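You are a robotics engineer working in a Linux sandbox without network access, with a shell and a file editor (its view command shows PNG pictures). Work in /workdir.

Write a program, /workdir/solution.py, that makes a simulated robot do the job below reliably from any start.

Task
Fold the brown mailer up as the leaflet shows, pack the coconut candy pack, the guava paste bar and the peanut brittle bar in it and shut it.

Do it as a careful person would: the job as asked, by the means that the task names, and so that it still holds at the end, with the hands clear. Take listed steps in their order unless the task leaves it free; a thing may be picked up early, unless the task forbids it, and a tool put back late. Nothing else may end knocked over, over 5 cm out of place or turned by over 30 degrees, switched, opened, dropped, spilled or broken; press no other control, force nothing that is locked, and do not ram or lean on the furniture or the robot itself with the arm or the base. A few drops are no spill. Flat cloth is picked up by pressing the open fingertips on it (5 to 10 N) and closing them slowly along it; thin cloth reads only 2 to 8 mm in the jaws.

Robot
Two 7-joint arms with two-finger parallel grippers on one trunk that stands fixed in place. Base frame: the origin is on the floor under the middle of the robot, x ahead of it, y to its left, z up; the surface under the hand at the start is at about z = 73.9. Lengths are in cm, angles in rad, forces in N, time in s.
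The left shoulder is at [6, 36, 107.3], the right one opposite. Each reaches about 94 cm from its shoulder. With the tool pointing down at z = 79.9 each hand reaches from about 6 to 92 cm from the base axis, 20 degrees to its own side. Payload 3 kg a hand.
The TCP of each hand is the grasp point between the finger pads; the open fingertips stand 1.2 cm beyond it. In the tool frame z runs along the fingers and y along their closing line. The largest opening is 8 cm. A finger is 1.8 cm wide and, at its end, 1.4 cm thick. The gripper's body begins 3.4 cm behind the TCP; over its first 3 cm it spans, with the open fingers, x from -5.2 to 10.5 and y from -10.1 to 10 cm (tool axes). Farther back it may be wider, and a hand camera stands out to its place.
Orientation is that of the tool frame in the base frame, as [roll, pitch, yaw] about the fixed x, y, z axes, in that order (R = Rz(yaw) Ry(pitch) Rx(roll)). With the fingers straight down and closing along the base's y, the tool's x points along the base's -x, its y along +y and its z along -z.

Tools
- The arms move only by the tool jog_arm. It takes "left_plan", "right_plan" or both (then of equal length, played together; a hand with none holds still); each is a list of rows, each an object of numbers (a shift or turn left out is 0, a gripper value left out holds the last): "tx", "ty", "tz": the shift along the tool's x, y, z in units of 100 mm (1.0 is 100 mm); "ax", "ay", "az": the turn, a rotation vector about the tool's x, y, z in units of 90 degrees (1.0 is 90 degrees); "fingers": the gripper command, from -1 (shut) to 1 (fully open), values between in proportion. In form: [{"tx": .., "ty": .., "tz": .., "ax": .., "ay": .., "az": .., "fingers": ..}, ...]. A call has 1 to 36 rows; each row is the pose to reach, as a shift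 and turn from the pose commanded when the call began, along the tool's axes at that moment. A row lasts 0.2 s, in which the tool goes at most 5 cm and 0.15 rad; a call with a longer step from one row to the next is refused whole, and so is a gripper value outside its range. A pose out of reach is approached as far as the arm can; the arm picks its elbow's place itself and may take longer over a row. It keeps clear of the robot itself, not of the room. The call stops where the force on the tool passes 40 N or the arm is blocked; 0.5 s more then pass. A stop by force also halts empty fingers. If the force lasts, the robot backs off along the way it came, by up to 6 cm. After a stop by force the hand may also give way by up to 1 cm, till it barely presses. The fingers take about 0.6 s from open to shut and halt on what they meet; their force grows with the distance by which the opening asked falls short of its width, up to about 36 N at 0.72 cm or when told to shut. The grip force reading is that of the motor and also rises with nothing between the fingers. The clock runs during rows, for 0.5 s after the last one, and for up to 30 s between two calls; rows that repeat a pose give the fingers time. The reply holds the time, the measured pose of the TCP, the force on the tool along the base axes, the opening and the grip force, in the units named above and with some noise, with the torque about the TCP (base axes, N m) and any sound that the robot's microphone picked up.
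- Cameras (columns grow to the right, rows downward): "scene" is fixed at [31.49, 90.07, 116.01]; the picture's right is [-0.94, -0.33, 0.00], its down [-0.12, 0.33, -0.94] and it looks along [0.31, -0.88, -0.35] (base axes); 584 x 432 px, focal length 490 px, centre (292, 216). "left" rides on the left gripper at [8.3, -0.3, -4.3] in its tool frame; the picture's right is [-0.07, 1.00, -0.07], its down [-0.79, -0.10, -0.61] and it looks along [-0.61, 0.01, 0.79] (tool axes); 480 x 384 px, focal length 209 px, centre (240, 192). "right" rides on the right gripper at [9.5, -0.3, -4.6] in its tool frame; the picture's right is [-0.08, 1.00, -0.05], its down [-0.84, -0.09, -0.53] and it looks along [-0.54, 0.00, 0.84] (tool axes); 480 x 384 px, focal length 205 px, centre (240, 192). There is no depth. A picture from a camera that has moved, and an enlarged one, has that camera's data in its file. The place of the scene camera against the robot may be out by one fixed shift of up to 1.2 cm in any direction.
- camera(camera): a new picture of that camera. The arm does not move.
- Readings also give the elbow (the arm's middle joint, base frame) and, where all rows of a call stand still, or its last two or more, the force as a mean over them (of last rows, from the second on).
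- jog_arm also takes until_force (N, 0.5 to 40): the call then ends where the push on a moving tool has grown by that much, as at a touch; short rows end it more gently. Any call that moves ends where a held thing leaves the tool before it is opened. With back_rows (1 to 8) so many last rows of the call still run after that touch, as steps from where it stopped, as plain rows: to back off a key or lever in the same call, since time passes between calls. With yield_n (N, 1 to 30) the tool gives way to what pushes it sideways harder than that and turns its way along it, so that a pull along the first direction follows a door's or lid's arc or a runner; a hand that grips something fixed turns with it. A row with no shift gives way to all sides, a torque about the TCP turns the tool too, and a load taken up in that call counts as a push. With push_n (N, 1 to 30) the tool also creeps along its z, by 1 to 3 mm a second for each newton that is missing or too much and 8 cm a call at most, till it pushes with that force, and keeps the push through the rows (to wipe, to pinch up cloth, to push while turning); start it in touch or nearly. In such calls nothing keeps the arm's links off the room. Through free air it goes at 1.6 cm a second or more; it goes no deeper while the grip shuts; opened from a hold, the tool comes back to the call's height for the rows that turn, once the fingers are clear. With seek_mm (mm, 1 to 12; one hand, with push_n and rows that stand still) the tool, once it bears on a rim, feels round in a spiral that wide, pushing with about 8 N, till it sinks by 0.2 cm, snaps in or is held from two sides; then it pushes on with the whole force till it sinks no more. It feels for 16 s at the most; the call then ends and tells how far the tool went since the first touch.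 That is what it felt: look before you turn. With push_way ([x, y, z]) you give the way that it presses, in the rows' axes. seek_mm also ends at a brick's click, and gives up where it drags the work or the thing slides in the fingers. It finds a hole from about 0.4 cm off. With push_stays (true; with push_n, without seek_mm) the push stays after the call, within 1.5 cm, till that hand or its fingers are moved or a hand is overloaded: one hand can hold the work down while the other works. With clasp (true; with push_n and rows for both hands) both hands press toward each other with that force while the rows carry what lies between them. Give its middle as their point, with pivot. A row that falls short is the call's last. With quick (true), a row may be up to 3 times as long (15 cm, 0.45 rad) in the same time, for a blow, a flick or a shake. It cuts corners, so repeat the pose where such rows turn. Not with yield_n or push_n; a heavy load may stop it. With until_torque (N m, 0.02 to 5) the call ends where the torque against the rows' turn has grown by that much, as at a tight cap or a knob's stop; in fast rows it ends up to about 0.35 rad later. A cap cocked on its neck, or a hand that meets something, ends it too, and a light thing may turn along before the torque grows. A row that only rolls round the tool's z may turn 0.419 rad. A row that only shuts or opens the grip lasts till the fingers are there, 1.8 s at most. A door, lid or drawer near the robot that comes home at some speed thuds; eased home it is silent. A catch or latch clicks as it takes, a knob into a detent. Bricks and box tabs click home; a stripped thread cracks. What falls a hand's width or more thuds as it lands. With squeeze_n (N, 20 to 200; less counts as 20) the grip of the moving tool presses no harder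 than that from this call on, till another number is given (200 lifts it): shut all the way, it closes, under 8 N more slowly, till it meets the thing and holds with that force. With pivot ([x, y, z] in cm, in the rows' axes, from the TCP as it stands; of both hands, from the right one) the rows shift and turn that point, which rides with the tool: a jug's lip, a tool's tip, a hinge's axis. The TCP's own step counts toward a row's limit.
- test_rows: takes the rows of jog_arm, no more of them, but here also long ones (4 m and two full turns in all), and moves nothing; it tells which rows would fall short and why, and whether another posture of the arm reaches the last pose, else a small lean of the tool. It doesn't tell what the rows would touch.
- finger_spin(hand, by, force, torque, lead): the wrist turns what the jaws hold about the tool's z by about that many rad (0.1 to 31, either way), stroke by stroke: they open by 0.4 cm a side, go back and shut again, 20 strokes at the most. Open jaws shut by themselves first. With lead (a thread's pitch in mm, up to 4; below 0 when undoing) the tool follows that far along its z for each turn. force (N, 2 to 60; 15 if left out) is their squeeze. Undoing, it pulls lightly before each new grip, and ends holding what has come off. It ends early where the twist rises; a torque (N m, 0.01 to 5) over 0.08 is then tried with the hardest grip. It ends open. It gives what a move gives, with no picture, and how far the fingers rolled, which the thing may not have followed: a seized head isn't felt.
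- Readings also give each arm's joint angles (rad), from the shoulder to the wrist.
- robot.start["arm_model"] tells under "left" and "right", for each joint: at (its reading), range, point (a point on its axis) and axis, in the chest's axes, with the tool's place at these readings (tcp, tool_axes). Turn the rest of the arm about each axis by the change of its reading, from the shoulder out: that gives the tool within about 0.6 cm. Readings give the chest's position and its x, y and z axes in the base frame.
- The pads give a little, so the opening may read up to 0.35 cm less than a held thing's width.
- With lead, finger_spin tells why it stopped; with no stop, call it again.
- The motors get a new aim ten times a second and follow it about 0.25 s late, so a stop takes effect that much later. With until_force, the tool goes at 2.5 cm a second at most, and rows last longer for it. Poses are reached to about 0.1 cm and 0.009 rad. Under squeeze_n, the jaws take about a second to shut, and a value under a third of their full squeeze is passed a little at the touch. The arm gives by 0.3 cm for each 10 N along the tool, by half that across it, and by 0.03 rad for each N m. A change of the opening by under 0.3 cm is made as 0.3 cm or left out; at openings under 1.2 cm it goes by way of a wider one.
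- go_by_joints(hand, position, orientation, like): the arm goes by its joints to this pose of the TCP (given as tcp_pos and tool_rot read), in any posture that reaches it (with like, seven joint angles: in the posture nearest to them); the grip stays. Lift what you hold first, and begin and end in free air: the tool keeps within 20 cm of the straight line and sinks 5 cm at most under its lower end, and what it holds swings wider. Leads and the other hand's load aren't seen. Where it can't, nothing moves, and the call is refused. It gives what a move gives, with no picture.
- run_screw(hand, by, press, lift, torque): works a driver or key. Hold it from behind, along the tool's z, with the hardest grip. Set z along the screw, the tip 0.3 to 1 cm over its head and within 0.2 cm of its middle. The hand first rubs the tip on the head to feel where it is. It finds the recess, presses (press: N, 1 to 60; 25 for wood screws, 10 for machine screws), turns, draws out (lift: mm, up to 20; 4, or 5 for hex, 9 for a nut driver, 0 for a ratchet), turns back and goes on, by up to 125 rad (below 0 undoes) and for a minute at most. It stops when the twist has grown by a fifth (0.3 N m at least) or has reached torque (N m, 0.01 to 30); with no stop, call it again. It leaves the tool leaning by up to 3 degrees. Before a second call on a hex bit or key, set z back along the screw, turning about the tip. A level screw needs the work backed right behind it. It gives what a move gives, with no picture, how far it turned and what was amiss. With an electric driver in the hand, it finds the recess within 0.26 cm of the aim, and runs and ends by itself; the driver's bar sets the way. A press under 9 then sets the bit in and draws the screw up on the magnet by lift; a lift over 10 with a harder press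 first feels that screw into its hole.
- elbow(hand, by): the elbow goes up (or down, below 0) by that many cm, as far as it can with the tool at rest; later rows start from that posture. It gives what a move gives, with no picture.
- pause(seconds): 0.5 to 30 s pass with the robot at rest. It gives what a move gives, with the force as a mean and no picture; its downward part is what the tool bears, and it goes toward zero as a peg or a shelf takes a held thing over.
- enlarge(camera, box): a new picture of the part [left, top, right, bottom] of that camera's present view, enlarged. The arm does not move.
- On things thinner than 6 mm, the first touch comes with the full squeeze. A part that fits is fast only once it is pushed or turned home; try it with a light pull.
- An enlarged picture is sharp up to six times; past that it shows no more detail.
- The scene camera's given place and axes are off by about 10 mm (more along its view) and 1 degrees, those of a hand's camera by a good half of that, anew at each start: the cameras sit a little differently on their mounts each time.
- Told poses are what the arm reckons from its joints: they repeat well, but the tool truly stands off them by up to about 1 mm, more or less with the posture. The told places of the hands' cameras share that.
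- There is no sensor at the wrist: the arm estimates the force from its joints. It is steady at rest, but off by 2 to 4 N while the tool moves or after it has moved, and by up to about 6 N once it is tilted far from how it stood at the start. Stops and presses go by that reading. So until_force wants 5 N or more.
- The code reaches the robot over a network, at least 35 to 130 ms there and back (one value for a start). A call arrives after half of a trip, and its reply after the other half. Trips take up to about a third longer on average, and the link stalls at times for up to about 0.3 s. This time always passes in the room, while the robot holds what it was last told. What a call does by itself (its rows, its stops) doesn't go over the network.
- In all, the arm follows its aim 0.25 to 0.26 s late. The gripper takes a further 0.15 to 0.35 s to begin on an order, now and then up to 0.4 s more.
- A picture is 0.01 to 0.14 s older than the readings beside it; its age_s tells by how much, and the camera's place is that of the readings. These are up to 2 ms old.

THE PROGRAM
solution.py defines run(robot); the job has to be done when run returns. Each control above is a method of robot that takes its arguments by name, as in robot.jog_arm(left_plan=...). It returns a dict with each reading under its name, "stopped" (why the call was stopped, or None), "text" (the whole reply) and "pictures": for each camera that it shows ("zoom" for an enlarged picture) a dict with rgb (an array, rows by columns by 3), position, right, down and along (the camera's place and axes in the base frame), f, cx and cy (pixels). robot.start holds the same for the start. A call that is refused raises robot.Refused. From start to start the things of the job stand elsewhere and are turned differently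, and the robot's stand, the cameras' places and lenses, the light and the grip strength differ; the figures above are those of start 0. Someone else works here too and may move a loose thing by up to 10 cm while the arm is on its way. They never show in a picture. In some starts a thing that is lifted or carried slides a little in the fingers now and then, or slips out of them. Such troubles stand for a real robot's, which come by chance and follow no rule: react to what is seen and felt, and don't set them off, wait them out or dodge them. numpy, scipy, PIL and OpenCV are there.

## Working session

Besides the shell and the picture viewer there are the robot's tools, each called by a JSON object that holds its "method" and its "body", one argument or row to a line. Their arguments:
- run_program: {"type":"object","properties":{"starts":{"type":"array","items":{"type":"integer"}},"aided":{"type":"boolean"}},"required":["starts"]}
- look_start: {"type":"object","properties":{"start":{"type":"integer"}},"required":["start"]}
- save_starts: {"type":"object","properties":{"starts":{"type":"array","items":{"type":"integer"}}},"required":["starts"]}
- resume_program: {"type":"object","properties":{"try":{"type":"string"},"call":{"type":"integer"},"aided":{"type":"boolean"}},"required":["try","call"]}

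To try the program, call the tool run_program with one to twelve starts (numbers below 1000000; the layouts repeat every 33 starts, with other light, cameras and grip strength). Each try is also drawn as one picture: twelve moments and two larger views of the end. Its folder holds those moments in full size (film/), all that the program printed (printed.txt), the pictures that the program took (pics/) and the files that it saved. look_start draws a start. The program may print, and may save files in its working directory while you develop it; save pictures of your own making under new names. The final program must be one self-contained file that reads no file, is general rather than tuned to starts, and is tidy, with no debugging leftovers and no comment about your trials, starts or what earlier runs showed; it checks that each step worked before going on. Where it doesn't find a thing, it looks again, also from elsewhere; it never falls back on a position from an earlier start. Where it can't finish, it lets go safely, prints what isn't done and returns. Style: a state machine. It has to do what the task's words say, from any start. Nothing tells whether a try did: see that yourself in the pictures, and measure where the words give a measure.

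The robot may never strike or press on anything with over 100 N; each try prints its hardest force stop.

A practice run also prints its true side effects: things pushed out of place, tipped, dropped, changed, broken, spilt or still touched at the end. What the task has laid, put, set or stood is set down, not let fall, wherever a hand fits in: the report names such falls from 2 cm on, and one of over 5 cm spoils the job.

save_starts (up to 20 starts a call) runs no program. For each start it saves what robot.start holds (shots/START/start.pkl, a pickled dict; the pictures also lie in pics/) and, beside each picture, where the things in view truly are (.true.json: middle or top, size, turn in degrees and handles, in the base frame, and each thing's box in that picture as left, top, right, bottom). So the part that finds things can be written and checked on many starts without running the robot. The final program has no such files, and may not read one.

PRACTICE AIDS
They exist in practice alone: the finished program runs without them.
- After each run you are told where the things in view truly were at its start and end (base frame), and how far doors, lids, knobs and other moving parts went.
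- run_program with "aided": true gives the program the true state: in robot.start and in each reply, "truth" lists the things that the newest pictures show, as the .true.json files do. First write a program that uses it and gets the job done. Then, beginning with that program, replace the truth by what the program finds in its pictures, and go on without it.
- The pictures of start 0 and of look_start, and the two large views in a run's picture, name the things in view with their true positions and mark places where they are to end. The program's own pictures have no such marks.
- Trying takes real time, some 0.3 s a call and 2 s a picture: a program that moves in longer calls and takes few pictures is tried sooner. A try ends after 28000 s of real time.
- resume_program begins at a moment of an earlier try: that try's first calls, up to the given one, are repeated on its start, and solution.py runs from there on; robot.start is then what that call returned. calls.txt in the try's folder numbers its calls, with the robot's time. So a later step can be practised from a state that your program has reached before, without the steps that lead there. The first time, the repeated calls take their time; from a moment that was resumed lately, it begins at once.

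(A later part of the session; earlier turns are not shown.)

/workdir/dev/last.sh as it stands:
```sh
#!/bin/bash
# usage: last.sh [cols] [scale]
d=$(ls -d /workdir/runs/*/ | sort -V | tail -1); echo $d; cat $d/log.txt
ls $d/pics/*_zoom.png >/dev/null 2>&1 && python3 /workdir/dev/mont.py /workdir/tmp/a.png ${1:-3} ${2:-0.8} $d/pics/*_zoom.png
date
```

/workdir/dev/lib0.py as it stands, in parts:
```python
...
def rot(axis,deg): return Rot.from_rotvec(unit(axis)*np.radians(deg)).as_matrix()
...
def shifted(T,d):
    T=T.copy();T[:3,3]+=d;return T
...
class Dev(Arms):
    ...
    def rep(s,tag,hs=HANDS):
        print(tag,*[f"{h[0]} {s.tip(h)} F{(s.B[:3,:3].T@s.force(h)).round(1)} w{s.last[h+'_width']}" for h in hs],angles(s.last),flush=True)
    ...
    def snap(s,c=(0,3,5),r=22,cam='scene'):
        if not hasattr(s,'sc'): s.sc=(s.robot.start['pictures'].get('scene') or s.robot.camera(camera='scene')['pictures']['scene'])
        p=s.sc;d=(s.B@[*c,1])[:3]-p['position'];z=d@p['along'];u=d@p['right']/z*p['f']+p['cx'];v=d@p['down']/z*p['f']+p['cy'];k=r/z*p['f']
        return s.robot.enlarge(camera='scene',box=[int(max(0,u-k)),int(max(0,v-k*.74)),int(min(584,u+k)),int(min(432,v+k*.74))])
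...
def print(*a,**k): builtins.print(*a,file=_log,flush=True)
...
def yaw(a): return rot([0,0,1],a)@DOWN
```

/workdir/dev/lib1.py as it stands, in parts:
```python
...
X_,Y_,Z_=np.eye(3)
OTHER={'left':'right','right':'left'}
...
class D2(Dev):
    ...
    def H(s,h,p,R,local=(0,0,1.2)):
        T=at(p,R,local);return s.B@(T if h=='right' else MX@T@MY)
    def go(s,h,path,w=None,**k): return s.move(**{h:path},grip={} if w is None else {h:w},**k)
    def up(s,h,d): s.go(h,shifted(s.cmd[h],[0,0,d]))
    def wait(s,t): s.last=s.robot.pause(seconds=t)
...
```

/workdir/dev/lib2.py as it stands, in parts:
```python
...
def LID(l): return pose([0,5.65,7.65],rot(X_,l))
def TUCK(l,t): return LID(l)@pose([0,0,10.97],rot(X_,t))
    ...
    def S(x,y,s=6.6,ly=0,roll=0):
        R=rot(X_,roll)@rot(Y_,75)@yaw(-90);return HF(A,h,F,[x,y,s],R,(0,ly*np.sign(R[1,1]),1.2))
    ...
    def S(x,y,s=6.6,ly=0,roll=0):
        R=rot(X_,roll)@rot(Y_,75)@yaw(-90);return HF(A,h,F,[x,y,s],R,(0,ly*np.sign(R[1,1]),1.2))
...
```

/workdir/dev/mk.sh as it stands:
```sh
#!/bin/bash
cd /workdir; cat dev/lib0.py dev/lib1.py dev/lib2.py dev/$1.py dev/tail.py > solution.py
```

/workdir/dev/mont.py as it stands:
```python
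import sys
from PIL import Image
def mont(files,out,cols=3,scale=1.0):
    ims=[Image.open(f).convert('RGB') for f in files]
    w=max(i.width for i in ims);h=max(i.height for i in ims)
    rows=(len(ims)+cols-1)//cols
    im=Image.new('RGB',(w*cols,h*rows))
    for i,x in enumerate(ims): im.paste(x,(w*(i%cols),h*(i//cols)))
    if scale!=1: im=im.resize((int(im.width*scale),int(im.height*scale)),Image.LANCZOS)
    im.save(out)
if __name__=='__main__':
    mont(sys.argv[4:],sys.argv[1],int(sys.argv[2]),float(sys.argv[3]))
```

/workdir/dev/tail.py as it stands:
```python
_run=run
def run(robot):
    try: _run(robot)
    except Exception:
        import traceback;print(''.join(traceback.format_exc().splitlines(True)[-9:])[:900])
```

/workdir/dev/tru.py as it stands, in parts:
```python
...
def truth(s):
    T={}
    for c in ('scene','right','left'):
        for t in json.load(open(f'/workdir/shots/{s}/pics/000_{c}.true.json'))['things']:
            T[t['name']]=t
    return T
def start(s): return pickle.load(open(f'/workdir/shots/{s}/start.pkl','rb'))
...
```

```bash
cd /workdir && bash dev/last.sh 2 0.7
```

```text
/workdir/runs/071_start0/
start l[-7.5 -5.6  5.1]F[ 0 -1  4] r[22.  -3.1 16.1]F[-1  0 -1] BW=90 FW=90 LIW=90 LLW=97 LOW=90 LWT=89 lid=-50 RIW=91 RLW=97 ROW=90 RWT=89 TF=60 
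clamp l[-9.9  0.   7.8]F[-2 -4 10] 
behind r[ 1.9 17.2 19.3]F[1 0 0] 
-35 l[-10.    0.1   7.7]F[-3 -1  6] r[ 2.  11.  20.3]F[-2  0  0] lid=-34 
-15 l[-10.    0.1   7.7]F[-3 -2  7] r[ 1.9  6.2 21.1]F[-1  2 -2] lid=-17 TF=65 
5 l[-10.    0.1   7.7]F[-4 -1  6] r[ 1.9  1.6 20.2]F[-1  1 -2] lid=0 TF=72 
20 l[-10.    0.1   7.7]F[-3 -2  7] r[ 2.  -1.5 18.5]F[-2 -1  0] lid=15 TF=75 
35 l[-10.    0.1   7.7]F[-3 -2  7] r[ 2.  -4.  16.2]F[-1  0  1] lid=29 TF=77 
rest lid=4 TF=62 
4.1,61.7 l[-10.    0.1   7.7]F[-3 -2  7] r[ 2.  -0.2 21. ]F[ 0 -2  1] 
7.1,80 l[-10.    0.1   7.7]F[-3 -2  6] r[ 2.  -1.2 19.2]F[-1 -4  1] lid=7 TF=79 
25,95 l[-10.    0.1   7.7]F[-4 -2  6] r[ 2.  -4.  15.3]F[ 0 -1  2] lid=26 TF=96 
35,106 l[-10.    0.1   7.7]F[-3 -1  6] r[ 1.9 -4.5 12.9]F[-2 -2  2] lid=35 TF=107 
45,111 l[-10.    0.1   7.7]F[-3 -1  5] r[ 1.9 -4.9 10.8]F[ 0 -3  2] lid=42 TF=113 
52,112 l[-10.    0.1   7.7]F[-3 -2  5] r[ 2.  -5.2  9.5]F[-1 -3  2] 
56,112 l[-10.    0.1   7.7]F[-3 -2  5] r[ 1.9 -5.3  8.8]F[-1 -2 -1] lid=20 TF=90 
59,112 l[-10.    0.1   7.7]F[-3 -1  5] r[ 1.9 -5.4  8.3]F[-1 -2  0] TF=92 
out l[-10.    0.1   7.7]F[-2 -1  4] r[ 1.9 -9.5 10.5]F[ 1 -1 -2] lid=7 TF=65 
l70 r[ 1.9 -1.9 11.2]F[ 2 -2  7] BW=89 lid=5 TF=114 
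l80 r[ 1.9 -2.4 10.3]F[  3 -10  19] BW=84 lid=19 
l88 r[ 1.9 -2.5  8.3]F[ 3 -4  4] BW=87 lid=33 
l91 r[ 2.  -2.5  7.9]F[ 4 -3  4] lid=36 
end BW=90 lid=7 TF=68 
end 
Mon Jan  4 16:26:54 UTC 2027
```

```bash
cd /workdir && cat >> dev/lib2.py <<'E'
def shut(A,h):
    def P(l,t,tilt,r,off=0): return A.H(h,(TUCK(l,t)@[2,.15+off+.86*abs(np.cos(np.radians(l+t-tilt))),r,1])[:3],rot(X_,tilt)@yaw(0))
    def E(l,t,tilt,r=4.7,off=0): return A.H(h,(TUCK(l,t)@[2,.15+off,r,1])[:3],rot(X_,tilt)@yaw(0),(-.86,0,1.2))
    A.go(h,[A.H(h,[22,8,24],yaw(20)),A.H(h,[18,18,24],rot(X_,-10)@yaw(0)),P(-50,60,-10,7,4),P(-50,60,-10,3.6,3)],4);A.rep('behind',[h])
    for l,t in ((-35,62),(-15,66),(5,72),(25,74),(45,74),(60,74),(70,74),(76,74)): A.go(h,P(l,t,np.interp(l,[-35,35,70],[-10,20,30]),3.6),step=1.2);A.rep(str(l),[h])
    A.wait(4);A.go(h,[P(60,65,25,3.6),P(40,60,10,3.6),E(35,55,0,5,2)]);A.rep('rest',[])
    l0=A.seen['lid'];t0=A.seen.get('tuck flap',62)
    for l,t in ((l0,t0),(l0,80),(l0+1,97),(47,107),(50,111),(54,111),(58,111)): A.go(h,E(l,t,np.interp(l+t,[110,160],[0,30])),step=.8);A.rep(f'{l},{t}')
    A.snap((0,0,8),16)
    A.go(h,[E(58,100,30),E(58,90,30,4.6,3)]);A.rep('out')
    Q=lambda l,tilt:A.H(h,(LID(l)@[2,.15,9,1])[:3],rot(X_,tilt)@yaw(0),(.86,0,1.2))
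    A.go(h,[A.H(h,[2,-9,19],yaw(0)),Q(30,0)])
    for l in (70,80,88,91): A.go(h,Q(l,5),step=.4);A.rep(f'l{l}',[h])
    A.wait(6);A.up(h,10);A.rep('end',[]);A.wait(10);A.rep('end',[]);A.snap((0,0,8),16)
E
bash dev/mk.sh e27
```

```text
(no output)
```

{"method": "resume_program", "body": {
  "try": "068_start0",
  "call": 290,
  "aided": true
}}

```text
start 0: the program ran to its end; ended at 627 s after 33 calls; force stops 0; side effects: sweets box left side is still touched; sweets box left roll is still touched; picture: runs/072_start0/film.png
truly, at the start (base frame, cm): brown mailer middle [54.9, -8.9, 74.0], turned -126.0 degrees; coconut candy pack middle [55.5, -48.6, 74.7]; brown mailer inside top [55.2, -9.1, 74.2], turned -126.0 degrees; guava paste bar middle [36.4, -34.7, 74.7], turned 133.0 degrees; peanut brittle bar middle [47.3, 25.6, 74.6], turned -139.0 degrees; brown mailer left front ear middle [54.4, 6.3, 74.0], turned to -0.0 degrees (shut 90.0, open 0.0); brown mailer front wall middle [47.3, -3.4, 74.0], turned to 0.0 degrees (shut 90.0, open 0.0); brown mailer left outer wall middle [62.8, 2.2, 74.0], turned to -0.0 degrees (shut 90.0, open 0.0); brown mailer left wall top middle [65.2, 5.5, 74.0], turned to 0.0 degrees (shut 90.0, open 0.0); brown mailer left inner wall middle [67.6, 8.8, 74.0], turned to 0.0 degrees (shut 90.0, open 0.0); brown mailer right front ear middle [40.4, -13.2, 74.0], turned to -0.0 degrees (shut 90.0, open 0.0); brown mailer right inner wall middle [42.2, -26.5, 74.0], turned to 0.0 degrees (shut 90.0, open 0.0); brown mailer right wall top middle [44.6, -23.2, 74.0], turned to 0.0 degrees (shut 90.0, open 0.0); brown mailer right back ear middle [55.4, -24.0, 74.0], turned to 0.0 degrees (shut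 90.0, open 0.0); brown mailer left back ear middle [69.4, -4.5, 74.0], turned to 0.0 degrees (shut 90.0, open 0.0); brown mailer right outer wall middle [47.0, -19.9, 74.0], turned to -0.0 degrees (shut 90.0, open 0.0)
truly, at the end (base frame, cm): brown mailer left wall top middle [43.2, 3.4, 81.5], turned to 89.2 degrees (shut 90.0, open 0.0); brown mailer left lid wing middle [43.3, 2.3, 81.8], turned to 97.1 degrees (shut 90.0, open 0.0); brown mailer left outer wall middle [43.1, 3.8, 77.8], turned to 90.3 degrees (shut 90.0, open 0.0); brown mailer left inner wall middle [43.3, 3.1, 77.8], turned to 90.2 degrees (shut 90.0, open 0.0); brown mailer left back ear middle [46.3, 4.4, 77.7], turned to 90.0 degrees (shut 90.0, open 0.0); brown mailer tuck flap middle [41.6, -6.9, 83.6], turned to 105.0 degrees (shut 90.0, open 0.0); brown mailer lid middle [47.0, -5.3, 84.2], turned to 62.3 degrees (shut 90.0, open 0.0); brown mailer back wall middle [51.5, -3.9, 77.8], turned to 88.4 degrees (shut 90.0, open 0.0); brown mailer front wall middle [40.5, -7.3, 77.8], turned to 89.5 degrees (shut 90.0, open 0.0); brown mailer right lid wing middle [48.2, -13.7, 81.8], turned to 96.8 degrees (shut 90.0, open 0.0); brown mailer right wall top middle [48.8, -14.7, 81.5], turned to 88.9 degrees (shut 90.0, open 0.0); brown mailer right inner wall middle [48.6, -14.3, 77.9], turned to 90.6 degrees (shut 90.0, open 0.0); brown mailer right outer wall middle [48.9, -15.0, 77.8], turned to 89.6 degrees (shut 90.0, open 0.0)
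truly, parts that move: brown mailer left front ear turns from 90 (shut) to 0 (open) degrees: -0 at the start, -0 to -0 on the way, -0 at the end; brown mailer front wall turns from 90 (shut) to 0 (open) degrees: 0 at the start, 0 to 89.9 on the way, 89.5 at the end; brown mailer left outer wall turns from 90 (shut) to 0 (open) degrees: -0 at the start, -0 to 90.3 on the way, 90.3 at the end; brown mailer left wall top turns from 90 (shut) to 0 (open) degrees: 0 at the start, 0 to 89.3 on the way, 89.2 at the end; brown mailer left inner wall turns from 90 (shut) to 0 (open) degrees: 0 at the start, 0 to 90.2 on the way, 90.2 at the end; brown mailer right front ear turns from 90 (shut) to 0 (open) degrees: -0 at the start, -0 to -0 on the way, -0 at the end; brown mailer right inner wall turns from 90 (shut) to 0 (open) degrees: 0 at the start, 0 to 90.6 on the way, 90.6 at the end; brown mailer right wall top turns from 90 (shut) to 0 (open) degrees: 0 at the start, 0 to 88.9 on the way, 88.9 at the end
```

```bash
cd /workdir && bash dev/last.sh 2 0.7
```

```text
/workdir/runs/072_start0/
start l[-7.5 -5.6  5.1]F[ 0 -1  4] r[22.  -3.1 16.1]F[-1  0 -1] BW=90 FW=90 LIW=90 LLW=97 LOW=90 LWT=89 lid=-50 RIW=91 RLW=97 ROW=90 RWT=89 TF=60 
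clamp l[-9.9  0.   7.8]F[-2 -4 12] 
behind r[ 2.  17.3 18.9]F[-1  0  0] 
-35 r[ 2.  11.1 20.3]F[ 0  0 -1] lid=-35 
-15 r[ 2.   6.1 21.1]F[-1  3 -3] lid=-16 TF=66 
5 r[ 1.9  1.2 19.9]F[-3  0  1] lid=3 TF=73 
25 r[ 2.  -2.6 17.3]F[-2 -2  0] lid=22 TF=77 
45 r[ 2.  -5.4 13.9]F[-2  0  2] lid=42 TF=79 
60 r[ 2.  -6.8 10.9]F[ 2 -2  0] lid=54 TF=85 
70 r[ 1.9 -7.2  8.8]F[-1 -2  2] lid=61 TF=87 
76 r[ 2.  -7.3  7.5]F[-2 -2  2] lid=67 
rest lid=32 TF=62 
31.8,61.8 l[-9.9  0.1  7.6]F[-3 -2  7] r[ 2.  -5.8 16.8]F[-1  0  0] 
31.8,80 l[-9.9  0.1  7.6]F[-2 -2  6] r[ 1.9 -5.5 15.4]F[-1 -2  2] TF=77 
32.8,97 l[-9.9  0.1  7.6]F[-3 -1  5] r[ 1.9 -4.9 13.8]F[ 0 -4  3] lid=34 TF=94 
47,107 l[-9.9  0.   7.5]F[-2 -2  4] r[ 1.9 -5.4 10.6]F[-2 -2  2] lid=49 TF=102 
50,111 l[-9.9  0.   7.5]F[-2 -2  5] r[ 2.  -5.3  9.9]F[ 2 -4  2] lid=51 TF=105 
54,111 l[-9.9  0.   7.5]F[-2 -2  5] r[ 2.  -5.4  9.2]F[ 0 -4  1] TF=107 
58,111 l[-9.9  0.   7.5]F[-2 -3  5] r[ 2.  -5.5  8.4]F[ 0 -4  2] TF=109 
out l[-9.9  0.   7.5]F[-2 -2  4] r[ 2.  -9.5 10.8]F[ 0 -1 -2] lid=32 TF=63 
l70 r[ 2.1 -1.9 10.9]F[ 4 -3  1] BW=87 lid=59 TF=108 
l80 r[ 2.1 -2.4  9.4]F[ 3 -2  1] lid=68 
l88 r[ 2.1 -2.6  8.2]F[ 5 -5  3] lid=74 TF=107 
l91 r[ 2.2 -2.6  7.6]F[ 5 -7  4] lid=78 TF=104 
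end BW=88 lid=62 TF=105 
end 
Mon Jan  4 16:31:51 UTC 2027
```

View /workdir/tmp/a.png

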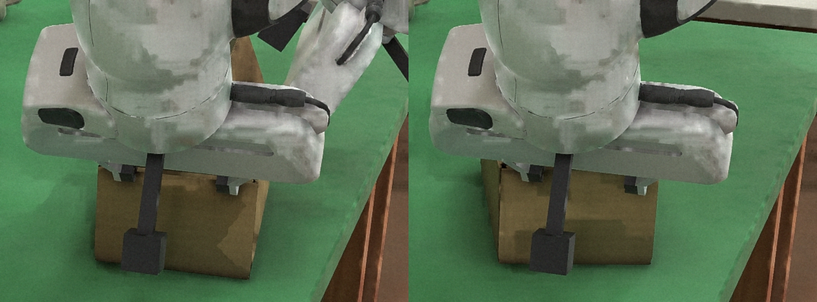

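```bash
cd /workdir && cat >> dev/lib2.py <<'E'
def shut(A,h):
    o=OTHER[h]
    def PA(l,tilt,off=0,s=9):
        R=rot(X_,tilt)@yaw(0)
        if l<tilt: return A.H(h,(LID(l)@[0,.15+off,11.1,1])[:3],R,(.86,0,-.8))
        return A.H(h,(LID(l)@[0,.15+off,s,1])[:3],R,(.86,0,1.2))
    def E(l,t,tilt,r=4.7,off=0): return A.H(h,(TUCK(l,t)@[0,.15+off,r,1])[:3],rot(X_,tilt)@yaw(0),(-.86,0,1.2))
    A.go(h,[A.H(h,[22,8,22],yaw(20)),A.H(h,[18,19,20],rot(X_,-15)@yaw(0)),A.H(h,[0,19,20],rot(X_,-20)@yaw(0)),shifted(PA(-50,-20),A.B[:3,1]*2.5)],5);A.rep('behind',[h])
    for l,t in ((-35,-20),(-20.1,-20),(-5,-15),(15,-10),(35,-5),(55,0),(70,0),(79,0)): A.go(h,PA(l,t),step=1.2);A.rep(str(l))
    A.wait(4);A.go(h,[PA(60,0),PA(30,0),E(35,55,0,5,2)]);A.rep('rest',[])
    K=lambda y,z:A.H(o,[0,y,z],rot(X_,-20)@yaw(180),(-.86,0,1.2))
    A.go(o,[A.H(o,[14,0,11],rot(Y_,42)@yaw(90)),A.H(o,[18,10,12],rot(Y_,10)@yaw(135)),K(12,10),K(7,6.3)],7);A.go(o,K(5.8,6.3),step=.3)
    for l,t in ((42,62),(42,80),(42,97),(43,107),(45,112),(50,112.5),(54,112.5),(58,112)): A.go(h,E(l,t,np.interp(l+t,[110,155],[0,30])),step=.6);A.rep(f'{l},{t}')
    A.snap((0,0,8),16)
    A.go(h,[E(58,100,30),E(58,90,30,4.6,3)]);A.rep('out');robot=A.robot;robot.camera(camera=h)
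    A.go(h,[A.H(h,[0,-9,19],yaw(0)),PA(30,0)])
    for l in (70,80,88,91): A.go(h,PA(l,10),step=.4);A.rep(f'l{l}',[h])
    A.wait(6);A.up(h,10);A.rep('end',[]);A.go(o,[K(10,7),K(12,20)]);A.wait(20);A.rep('end',[]);A.snap((0,0,8),16)
E
bash dev/mk.sh e27
```

```text
(no output)
```

{"method": "resume_program", "body": {
  "try": "068_start0",
  "call": 290,
  "aided": true
}}

```text
start 0: the program ran to its end; ended at 608 s after 29 calls; force stops 0; side effects: none; picture: runs/073_start0/film.png
truly, at the start (base frame, cm): brown mailer middle [54.9, -8.9, 74.0], turned -126.0 degrees; coconut candy pack middle [55.5, -48.6, 74.7]; brown mailer inside top [55.2, -9.1, 74.2], turned -126.0 degrees; guava paste bar middle [36.4, -34.7, 74.7], turned 133.0 degrees; peanut brittle bar middle [47.3, 25.6, 74.6], turned -139.0 degrees; brown mailer left front ear middle [54.4, 6.3, 74.0], turned to -0.0 degrees (shut 90.0, open 0.0); brown mailer front wall middle [47.3, -3.4, 74.0], turned to 0.0 degrees (shut 90.0, open 0.0); brown mailer left outer wall middle [62.8, 2.2, 74.0], turned to -0.0 degrees (shut 90.0, open 0.0); brown mailer left wall top middle [65.2, 5.5, 74.0], turned to 0.0 degrees (shut 90.0, open 0.0); brown mailer left inner wall middle [67.6, 8.8, 74.0], turned to 0.0 degrees (shut 90.0, open 0.0); brown mailer right front ear middle [40.4, -13.2, 74.0], turned to -0.0 degrees (shut 90.0, open 0.0); brown mailer right inner wall middle [42.2, -26.5, 74.0], turned to 0.0 degrees (shut 90.0, open 0.0); brown mailer right wall top middle [44.6, -23.2, 74.0], turned to 0.0 degrees (shut 90.0, open 0.0); brown mailer right back ear middle [55.4, -24.0, 74.0], turned to 0.0 degrees (shut 90.0, open 0.0); brown mailer left back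 ear middle [69.4, -4.5, 74.0], turned to 0.0 degrees (shut 90.0, open 0.0); brown mailer right outer wall middle [47.0, -19.9, 74.0], turned to -0.0 degrees (shut 90.0, open 0.0)
truly, at the end (base frame, cm): brown mailer middle [42.3, -4.8, 74.0], turned -91.0 degrees; coconut candy pack middle [42.3, -5.8, 78.1]; brown mailer inside top [42.7, -4.8, 74.2], turned -91.0 degrees; guava paste bar middle [42.4, -5.9, 76.5], turned 89.0 degrees; peanut brittle bar middle [42.5, -3.1, 74.9], turned -90.0 degrees; brown mailer back wall middle [47.9, -4.9, 77.8], turned to 90.4 degrees (shut 90.0, open 0.0); brown mailer tuck flap middle [37.3, -4.7, 88.7], turned to 66.0 degrees (shut 90.0, open 0.0); brown mailer lid middle [44.2, -4.8, 85.6], turned to 41.2 degrees (shut 90.0, open 0.0); brown mailer right lid wing middle [42.0, -13.2, 83.7], turned to 96.9 degrees (shut 90.0, open 0.0); brown mailer left lid wing middle [42.3, 3.6, 83.7], turned to 97.2 degrees (shut 90.0, open 0.0); brown mailer right wall top middle [42.1, -14.3, 81.5], turned to 88.9 degrees (shut 90.0, open 0.0); brown mailer left wall top middle [42.4, 4.7, 81.5], turned to 89.3 degrees (shut 90.0, open 0.0); brown mailer right inner wall middle [42.1, -13.9, 77.9], turned to 90.6 degrees (shut 90.0, open 0.0); brown mailer left inner wall middle [42.4, 4.3, 77.8], turned to 90.2 degrees (shut 90.0, open 0.0); brown mailer right outer wall middle [42.1, -14.6, 77.8], turned to 89.6 degrees (shut 90.0, open 0.0); brown mailer left outer wall middle [42.4, 5.1, 77.8], turned to 89.6 degrees (shut 90.0, open 0.0)
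truly, parts that move: brown mailer left front ear turns from 90 (shut) to 0 (open) degrees: -0 at the start, -0 to -0 on the way, -0 at the end; brown mailer front wall turns from 90 (shut) to 0 (open) degrees: 0 at the start, 0 to 89.9 on the way, 89.9 at the end; brown mailer left outer wall turns from 90 (shut) to 0 (open) degrees: -0 at the start, -0 to 90.3 on the way, 89.6 at the end; brown mailer left wall top turns from 90 (shut) to 0 (open) degrees: 0 at the start, 0 to 89.3 on the way, 89.3 at the end; brown mailer left inner wall turns from 90 (shut) to 0 (open) degrees: 0 at the start, 0 to 90.2 on the way, 90.2 at the end; brown mailer right front ear turns from 90 (shut) to 0 (open) degrees: -0 at the start, -0 to -0 on the way, -0 at the end; brown mailer right inner wall turns from 90 (shut) to 0 (open) degrees: 0 at the start, 0 to 90.6 on the way, 90.6 at the end; brown mailer right wall top turns from 90 (shut) to 0 (open) degrees: 0 at the start, 0 to 88.9 on the way, 88.9 at the end
```

```bash
cd /workdir && bash dev/last.sh 2 0.7
```

```text
/workdir/runs/073_start0/
start l[-7.5 -5.6  5.1]F[ 0 -1  4] r[22.  -3.1 16.1]F[-1  0 -1] BW=90 FW=90 LIW=90 LLW=97 LOW=90 LWT=89 lid=-50 RIW=91 RLW=97 ROW=90 RWT=89 TF=60 
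clamp l[-9.9  0.   7.8]F[-2 -4 10] 
behind r[-0.1 16.8 12.5]F[ 1 -1  1] 
-35 l[-10.    0.1   7.7]F[-3  0  6] r[-0.  12.2 14.5]F[ 0 -1 -1] lid=-36 
-20.1 l[-10.    0.1   7.7]F[-3 -1  7] r[-0.   9.7 15.9]F[-1  2 -3] lid=-21 
-5 l[-10.    0.1   7.7]F[-3 -1  8] r[-0.   7.3 16.3]F[-1  1  0] lid=-6 
15 l[-10.    0.1   7.7]F[-2 -1  7] r[-0.   4.3 16.3]F[ 0  0 -1] lid=13 
35 l[-10.    0.1   7.7]F[-3 -1  7] r[-0.   1.5 15.1]F[-1  2  0] lid=33 
55 l[-10.    0.1   7.7]F[-3 -1  7] r[-0.1 -0.8 13. ]F[-1  4  1] lid=53 
70 l[-10.    0.1   7.7]F[-3 -1  8] r[-0.  -1.9 10.9]F[-1  0  1] lid=69 
79 l[-10.    0.1   7.7]F[-4 -1  7] r[-0.  -2.3  9.6]F[0 0 2] lid=78 
rest lid=43 
42,62 l[0.1 6.6 6.1]F[ 1  0 -1] r[-0.  -7.1 14.8]F[ 0 -1 -1] 
42,80 l[0.1 6.6 6.1]F[ 1  0 -1] r[-0.  -6.7 13.4]F[ 0 -2  0] lid=45 TF=74 
42,97 l[0.1 6.6 6.1]F[ 2  3 -1] r[-0.1 -5.8 12.1]F[-1 -2  0] TF=94 
43,107 l[0.  6.6 6.1]F[ 1  3 -1] r[-0.1 -5.1 11.3]F[-2 -4  2] lid=48 TF=105 
45,112 l[0.1 6.6 6.1]F[ 2  3 -2] r[ 0.  -4.9 10.7]F[-1 -4  0] lid=46 TF=112 
50,112.5 l[0.  6.6 6.1]F[ 0  2 -2] r[-0.  -5.1  9.9]F[-1 -5  2] TF=113 
54,112.5 l[0.1 6.6 6.1]F[ 0  2 -3] r[-0.  -5.3  9.2]F[-1 -3  0] 
58,112 l[0.1 6.6 6.1]F[ 0  2 -3] r[-0.  -5.4  8.5]F[ 0 -4  1] lid=48 TF=114 
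out l[0.1 6.6 6.1]F[-1  1 -2] r[-0.  -9.5 10.8]F[-1  0 -3] lid=43 TF=67 
   EXTRA {'right hand out of reach, approached as far as the arm can': 'row 6 (row 6: the arm would meet the other arm; short by 2.8 cm and 0.0 rad)'}
   STOP None ['right hand out of reach, approached as far as the arm can']
    A.go(h,[A.H(h,[0,-9,19],yaw(0)),PA(30,0)])
    ~~~~^^^^^^^^^^^^^^^^^^^^^^^^^^^^^^^^^^^^^^
  File "solution.py", line 114, in go
    def go(s,h,path,w=None,**k): return s.move(**{h:path},grip={} if w is None else {h:w},**k)
                                        ~~~~~~^^^^^^^^^^^^^^^^^^^^^^^^^^^^^^^^^^^^^^^^^^^^^^^^
  File "solution.py", line 57, in move
    if 'until_force' not in kw and 'push_n' not in kw: raise RuntimeError('stopped')
                                                       ^^^^^^^^^^^^^^^^^^^^^^^^^^^^^
RuntimeError: stopped

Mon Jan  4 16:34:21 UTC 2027
```

View /workdir/tmp/a.png

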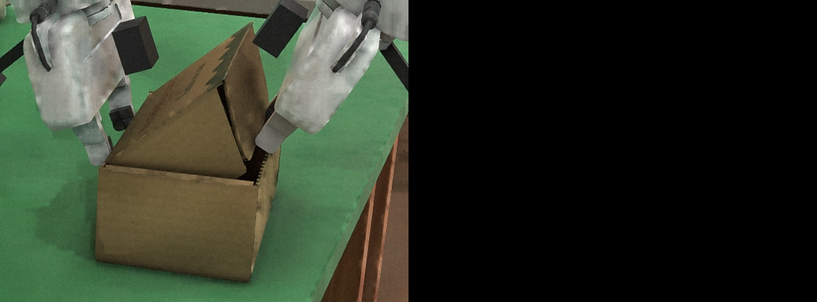

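```bash
cd /workdir && sed -n '300,306p' runs/073_start0/calls.txt; cat >> dev/lib2.py <<'E'
def tuckin(A,h,r=4.3):
    def V(l,t,up=0):
        a=(LID(l)@[1,.15,10.97-r,1])[:3];b=(TUCK(l,t)@[1,.15,r,1])[:3];d=a-b
        return A.H(h,(a+b)/2,rot(X_,np.degrees(np.arctan2(d[2],d[1])))@yaw(90),(0,0,1.2+up)),np.linalg.norm(d)
    A.go(h,[A.H(h,[4,-5,24],yaw(45)),V(43,62,4)[0],V(44,62)[0]],7.9);A.rep('V',[h])
    for l,t in ((44,75),(44,88),(44,100),(45,108),(46,113),(52,113),(57,113),(61,113)):
        T,w=V(l,t);A.go(h,T,w,step=.3);A.rep(f'{l},{t} w{w:.2f} {A.last[h+"_width"]} {A.last[h+"_grip_force"]}')
    A.snap((0,0,8),16)
    Q=lambda l,tilt,w:A.H(h,(LID(l)@[1,.15,10.97-r,1])[:3],rot(X_,tilt)@yaw(90),(0,-w/2,1.2))
    for l,tilt,w in ((63,22,5.8),(68,15,6.6),(78,10,6.6),(86,8,6.6),(91,8,6.6)): A.go(h,Q(l,tilt,w),w,step=.3);A.rep(f'l{l}',[h])
    A.wait(6);A.up(h,10);A.rep('end',[]);A.wait(20);A.rep('end',[]);A.snap((0,0,8),16)
E
cat > dev/e28.py <<'E'
def run(robot):
    A=D2(robot,73.885);A.cmd['left'][2,3]-=.3;A.rep('start')
    tuckin(A,'right')
E
bash dev/mk.sh e28
```

```text
300 579.9 s jog_arm
301 580.8 s jog_arm
302 581.8 s jog_arm
303 586.3 s pause
304 588.2 s jog_arm
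305 593.6 s jog_arm
306 595.8 s jog_arm
```

{"method": "resume_program", "body": {
  "try": "073_start0",
  "call": 304,
  "aided": true
}}

```text
start 0: the program ran to its end; ended at 636 s after 20 calls; force stops 0; side effects: sweets box left side is still touched; sweets box left roll is still touched; picture: runs/074_start0/film.png
truly, at the start (base frame, cm): brown mailer middle [54.9, -8.9, 74.0], turned -126.0 degrees; coconut candy pack middle [55.5, -48.6, 74.7]; brown mailer inside top [55.2, -9.1, 74.2], turned -126.0 degrees; guava paste bar middle [36.4, -34.7, 74.7], turned 133.0 degrees; peanut brittle bar middle [47.3, 25.6, 74.6], turned -139.0 degrees; brown mailer left front ear middle [54.4, 6.3, 74.0], turned to -0.0 degrees (shut 90.0, open 0.0); brown mailer front wall middle [47.3, -3.4, 74.0], turned to 0.0 degrees (shut 90.0, open 0.0); brown mailer left outer wall middle [62.8, 2.2, 74.0], turned to -0.0 degrees (shut 90.0, open 0.0); brown mailer left wall top middle [65.2, 5.5, 74.0], turned to 0.0 degrees (shut 90.0, open 0.0); brown mailer left inner wall middle [67.6, 8.8, 74.0], turned to 0.0 degrees (shut 90.0, open 0.0); brown mailer right front ear middle [40.4, -13.2, 74.0], turned to -0.0 degrees (shut 90.0, open 0.0); brown mailer right inner wall middle [42.2, -26.5, 74.0], turned to 0.0 degrees (shut 90.0, open 0.0); brown mailer right wall top middle [44.6, -23.2, 74.0], turned to 0.0 degrees (shut 90.0, open 0.0); brown mailer right back ear middle [55.4, -24.0, 74.0], turned to 0.0 degrees (shut 90.0, open 0.0); brown mailer left back ear middle [69.4, -4.5, 74.0], turned to 0.0 degrees (shut 90.0, open 0.0); brown mailer right outer wall middle [47.0, -19.9, 74.0], turned to -0.0 degrees (shut 90.0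, open 0.0)
truly, at the end (base frame, cm): brown mailer middle [42.5, -4.9, 74.0], turned -90.0 degrees; brown mailer left wall top middle [42.5, 4.5, 81.5], turned to 89.3 degrees (shut 90.0, open 0.0); brown mailer left lid wing middle [42.6, 3.4, 78.7], turned to 97.2 degrees (shut 90.0, open 0.0); brown mailer left outer wall middle [42.5, 4.9, 77.8], turned to 90.3 degrees (shut 90.0, open 0.0); brown mailer left inner wall middle [42.5, 4.2, 77.8], turned to 90.2 degrees (shut 90.0, open 0.0); brown mailer lid middle [42.6, -4.9, 81.5], turned to 89.3 degrees (shut 90.0, open 0.0); brown mailer tuck flap middle [37.1, -4.9, 78.1], turned to 90.4 degrees (shut 90.0, open 0.0); brown mailer back wall middle [48.1, -4.9, 77.8], turned to 90.8 degrees (shut 90.0, open 0.0); brown mailer front wall middle [36.8, -4.9, 77.8], turned to 89.3 degrees (shut 90.0, open 0.0); brown mailer right wall top middle [42.6, -14.4, 81.5], turned to 88.8 degrees (shut 90.0, open 0.0); brown mailer right lid wing middle [42.7, -13.3, 78.7], turned to 96.8 degrees (shut 90.0, open 0.0); brown mailer right front ear middle [39.4, -14.4, 77.7], turned to 89.5 degrees (shut 90.0, open 0.0); brown mailer right inner wall middle [42.6, -14.0, 77.9], turned to 90.6 degrees (shut 90.0, open 0.0); brown mailer right outer wall middle [42.6, -14.8, 77.8], turned to 89.6 degrees (shut 90.0, open 0.0)
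truly, parts that move: brown mailer left front ear turns from 90 (shut) to 0 (open) degrees: -0 at the start, -0 to -0 on the way, -0 at the end; brown mailer front wall turns from 90 (shut) to 0 (open) degrees: 0 at the start, 0 to 89.9 on the way, 89.3 at the end; brown mailer left outer wall turns from 90 (shut) to 0 (open) degrees: -0 at the start, -0 to 90.3 on the way, 90.3 at the end; brown mailer left wall top turns from 90 (shut) to 0 (open) degrees: 0 at the start, 0 to 89.3 on the way, 89.3 at the end; brown mailer left inner wall turns from 90 (shut) to 0 (open) degrees: 0 at the start, 0 to 90.2 on the way, 90.2 at the end; brown mailer right front ear turns from 90 (shut) to 0 (open) degrees: -0 at the start, -0 to 89.5 on the way, 89.5 at the end; brown mailer right inner wall turns from 90 (shut) to 0 (open) degrees: 0 at the start, 0 to 90.6 on the way, 90.6 at the end; brown mailer right wall top turns from 90 (shut) to 0 (open) degrees: 0 at the start, 0 to 88.9 on the way, 88.8 at the end
```

```bash
cd /workdir && bash dev/last.sh 2 0.7
```

```text
/workdir/runs/074_start0/
start l[-10.    0.    7.6]F[-4 -1  7] r[-0.  -6.6 18.8]F[-2  1 -3] BW=91 FW=90 LIW=90 LLW=97 LOW=90 LWT=89 lid=43 RIW=91 RLW=97 ROW=90 RWT=89 TF=60 
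V r[ 1.  -2.5 13.6]F[-1  0  0] 
44,75 w7.01 7.06 0.1 l[-10.    0.    7.6]F[-4 -1  6] r[ 1.  -2.4 13.1]F[ 1 -2  0] lid=45 TF=71 
44,88 w6.39 6.36 0.7 l[-10.    0.    7.6]F[-3 -1  6] r[ 1.  -2.1 12.7]F[ 0 -3 -1] lid=47 TF=85 
44,100 w5.76 5.78 1.0 l[-10.    0.    7.6]F[-3  0  6] r[ 1.  -1.8 12.4]F[-1 -4  0] BW=89 lid=48 TF=96 
45,108 w5.30 5.33 1.0 l[-10.    0.    7.6]F[-3 -1  6] r[ 1.  -1.6 12.1]F[ 2 -4  0] lid=50 TF=104 
46,113 w5.00 5.06 0.8 l[-10.    0.1   7.6]F[-3  0  6] r[ 1.  -1.6 11.9]F[ 2 -4  2] lid=52 TF=108 
52,113 w5.00 5.06 1.1 l[-10.    0.1   7.6]F[-3  0  6] r[ 1.  -2.  11.2]F[ 0 -3  2] lid=57 
57,113 w5.00 5.06 1.2 l[-10.    0.1   7.6]F[-3 -1  6] r[ 0.9 -2.2 10.5]F[-1 -2  1] lid=62 
61,113 w5.00 5.06 1.0 l[-10.    0.1   7.6]F[-3 -1  5] r[ 1.  -2.4  9.9]F[ 0 -2  2] lid=66 TF=106 
l63 r[ 1.  -2.9  9.8]F[-3  0 -1] TF=104 
l68 r[ 1.  -3.6  9.5]F[-2  1  1] lid=67 
l78 r[ 1.  -4.1  8.7]F[-1 -1  3] BW=91 lid=77 TF=100 
l86 r[ 1.  -4.2  7.9]F[-1 -1  3] lid=85 TF=95 
l91 r[ 1.  -4.3  7.3]F[1 0 3] lid=89 TF=90 
end 
end 
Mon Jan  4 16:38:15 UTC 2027
```

```bash
cd /workdir && cat dev/tru.py dev/topview.py; python3 - <<'E'
import sys,numpy as np;sys.path.insert(0,'dev')
from tru import *
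for s in range(33):
    T=truth(s);S=start(s)
    f=lambda n:(f"{T[n]['centre'][0]:.0f},{T[n]['centre'][1]:.0f},{T[n].get('yaw',0):.0f}" if n in T else '-')
    print(s,'M',f('brown mailer'),'C',f('coconut candy pack'),'G',f('guava paste bar'),'P',f('peanut brittle bar'),'L',f('leaflet'),'mug',f('enamel mug'),np.round(S['left_tcp_pos']).astype(int),np.round(S['right_tcp_pos']).astype(int),[n for n in T if 'mailer' not in n and n not in('coconut candy pack','guava paste bar','peanut brittle bar','leaflet','enamel mug')])
E
python3 dev/topview.py 3 1 6 12 19 26 29
```

```text
import json,pickle,glob
def truth(s):
    T={}
    for c in ('scene','right','left'):
        for t in json.load(open(f'/workdir/shots/{s}/pics/000_{c}.true.json'))['things']:
            T[t['name']]=t
    return T
def start(s): return pickle.load(open(f'/workdir/shots/{s}/start.pkl','rb'))
if __name__=='__main__':
    names=set()
    for s in range(33):
        T=truth(s); d=start(s); names|=set(T)
        m=T['brown mailer']
        print(s,m['centre'],m.get('size'),m.get('yaw'),len(T),'|',[(T[n]['centre'][:2]) if n in T else None for n in ('coconut candy pack','guava paste bar','peanut brittle bar')], d['left_tcp_pos'],d['right_tcp_pos'], d['pictures']['scene']['position'])
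    print(names)
import sys; sys.path.insert(0,'dev')
from tru import *
import numpy as np,cv2
def top(s,S=3.2):
    d=start(s);z=truth(s)['brown mailer']['foot_top_z'][0]
    Y,X=np.meshgrid(np.arange(70,-80,-1/S),np.arange(115,5,-1/S));P=np.stack([X,Y,0*X+z],-1);out=np.zeros(X.shape+(3,),np.uint8)
    for c in ('scene','right','left'):
        p=d['pictures'][c];q=P-p['position'];w=q@p['along'];u=(q@p['right']/w*p['f']+p['cx']-.5).astype('f');v=(q@p['down']/w*p['f']+p['cy']-.5).astype('f')
        im=cv2.remap(p['rgb'],u,v,cv2.INTER_LINEAR);m=(w>0)&(u>1)&(v>1)&(u<p['rgb'].shape[1]-2)&(v<(265 if c!='scene' else 430));out[m]=im[m]
    for x in range(20,111,10):
        for y in range(-70,70,10): cv2.circle(out,(int((70-y)*S),int((115-x)*S)),2 if (x==50 or y==0) else 1,(255,255,255),-1)
    cv2.putText(out,str(s),(5,22),0,.8,(255,255,0),2)
    return out
if __name__=='__main__':
    L=[top(int(s)) for s in sys.argv[2:]];c=int(sys.argv[1])
    while len(L)%c:L.append(L[0]*0)
    cv2.imwrite('tmp/a.png',np.vstack([np.hstack(L[i:i+c]) for i in range(0,len(L),c)])[...,::-1])
0 M 55,-9,-126 C 56,-49,0 G 36,-35,133 P 47,26,-139 L - mug - [48  6 98] [ 48 -32 106] []
1 M 60,-8,5 C 69,-39,0 G 40,30,-162 P 45,-47,-93 L - mug - [ 58   4 105] [ 52 -35 106] []
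2 M 54,6,-59 C 78,-11,0 G 39,50,11 P 62,-26,-173 L - mug - [55 28 98] [ 58 -16 104] []
3 M 47,-10,-113 C 61,-43,0 G 38,-40,84 P 47,19,-98 L - mug - [ 53   3 104] [ 43 -34 101] []
4 M 61,-1,-52 C 54,-36,0 G 67,-26,-125 P 54,43,-79 L - mug - [ 61  19 107] [ 49 -25 105] []
5 M 41,-11,-113 C 56,-38,0 G 51,-51,-14 P 48,28,22 L 80,20,-118 mug - [ 66  -1 100] [ 47 -35 106] []
6 M 41,-3,-110 C 46,42,0 G 45,-30,-99 P 66,-28,175 L - mug - [ 52  14 106] [ 52 -34 101] []
7 M 47,8,-120 C 58,-39,0 G 41,43,86 P 51,-23,120 L - mug - [ 52  23 105] [ 56 -25 106] []
8 M 48,-11,-99 C 54,-42,0 G 35,-52,55 P 39,18,71 L - mug - [ 48   5 102] [ 45 -45 107] []
9 M 47,15,-77 C 72,-2,0 G 57,51,-60 P 54,-31,18 L - mug - [ 58  31 103] [ 63 -15 102] []
10 M 54,16,-104 C 50,-36,0 G 29,57,-137 P 52,-14,43 L - mug - [ 50  28 107] [ 62 -16 105] []
11 M 43,2,-116 C 64,-41,0 G 42,31,-33 P 59,-31,159 L 74,40,-95 mug - [ 52  21 106] [ 55 -38 106] []
12 M 54,-11,-11 C 55,-31,0 G 74,-27,-112 P 52,41,-134 L - mug - [67 13 98] [ 46 -29 102] []
13 M 44,-32,-80 C 30,-51,0 G 63,-52,-115 P 51,21,25 L - mug - [ 56  -2 103] [ 40 -45 108] []
14 M 57,-21,-26 C 47,-54,0 G 31,35,-108 P 58,-44,-99 L - mug - [ 67   2 105] [ 49 -45 103] []
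15 M 56,-8,-47 C 47,-39,0 G 63,-34,103 P 34,20,93 L - mug - [ 48   8 101] [ 43 -35  98] []
16 M 40,-1,-60 C 74,-26,0 G 57,-40,118 P 34,27,0 L - mug - [ 53  12 104] [ 49 -32 100] []
17 M 49,6,-120 C 53,40,0 G 43,-27,180 P 65,-23,-80 L - mug - [ 48  17 108] [ 64 -24  98] []
18 M 52,-16,5 C 62,-43,0 G 37,29,-102 P 46,-47,146 L - mug - [ 41   5 108] [ 52 -43 109] []
19 M 67,7,120 C 81,-30,0 G 56,-38,84 P 56,34,-132 L - mug - [57 19 99] [ 47 -24 107] []
20 M 35,-21,-123 C 50,17,0 G 24,-64,-35 P 50,-49,168 L - mug - [ 48  -5 104] [ 41 -48 105] []
21 M 57,12,-74 C 45,46,0 G 82,-11,164 P 65,-21,-106 L 66,54,-68 mug - [ 56  40 107] [ 60 -13 107] []
22 M 57,-8,-126 C 62,-39,0 G 59,41,157 P 42,-37,-162 L - mug - [ 53  10 106] [ 50 -40  99] []
23 M 36,-13,-91 C 77,-33,0 G 44,29,-73 P 50,-54,-176 L - mug - [ 48   8 103] [ 38 -41 102] []
24 M 41,-7,-121 C 51,-41,0 G 37,-53,34 P 46,24,-125 L 86,22,-86 mug - [ 64   5 105] [ 42 -36 105] []
25 M 56,1,-118 C 52,-31,0 G 67,-26,177 P 41,39,-57 L - mug - [ 53  18 108] [ 61 -31  98] []
26 M 54,-11,126 C 47,-52,0 G 22,-61,-123 P 48,19,136 L - mug - [49 -2 99] [ 42 -53 103] []
27 M 54,8,-94 C 70,-27,0 G 42,33,-142 P 49,-26,79 L - mug - [55 19 99] [ 64 -23 105] []
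28 M 53,4,-100 C 63,-34,0 G 35,41,-28 P 66,-26,9 L - mug - [57 19 98] [ 47 -25 102] []
29 M 54,-4,22 C 51,-33,0 G 51,-43,84 P 39,44,153 L 84,33,-96 mug - [ 66  16 105] [ 52 -31  99] []
30 M 44,3,-113 C 54,-29,0 G 66,-32,-128 P 40,39,136 L 73,40,-60 mug - [ 52  25 102] [ 48 -21 101] []
31 M 57,-10,-53 C 54,45,0 G 49,-38,67 P 73,-40,126 L 90,43,-88 mug - [64 21 99] [ 45 -36 105] []
32 M 46,12,-113 C 60,42,0 G 48,-33,-179 P 64,-24,171 L - mug - [ 52  28 100] [ 66 -21 101] []
```

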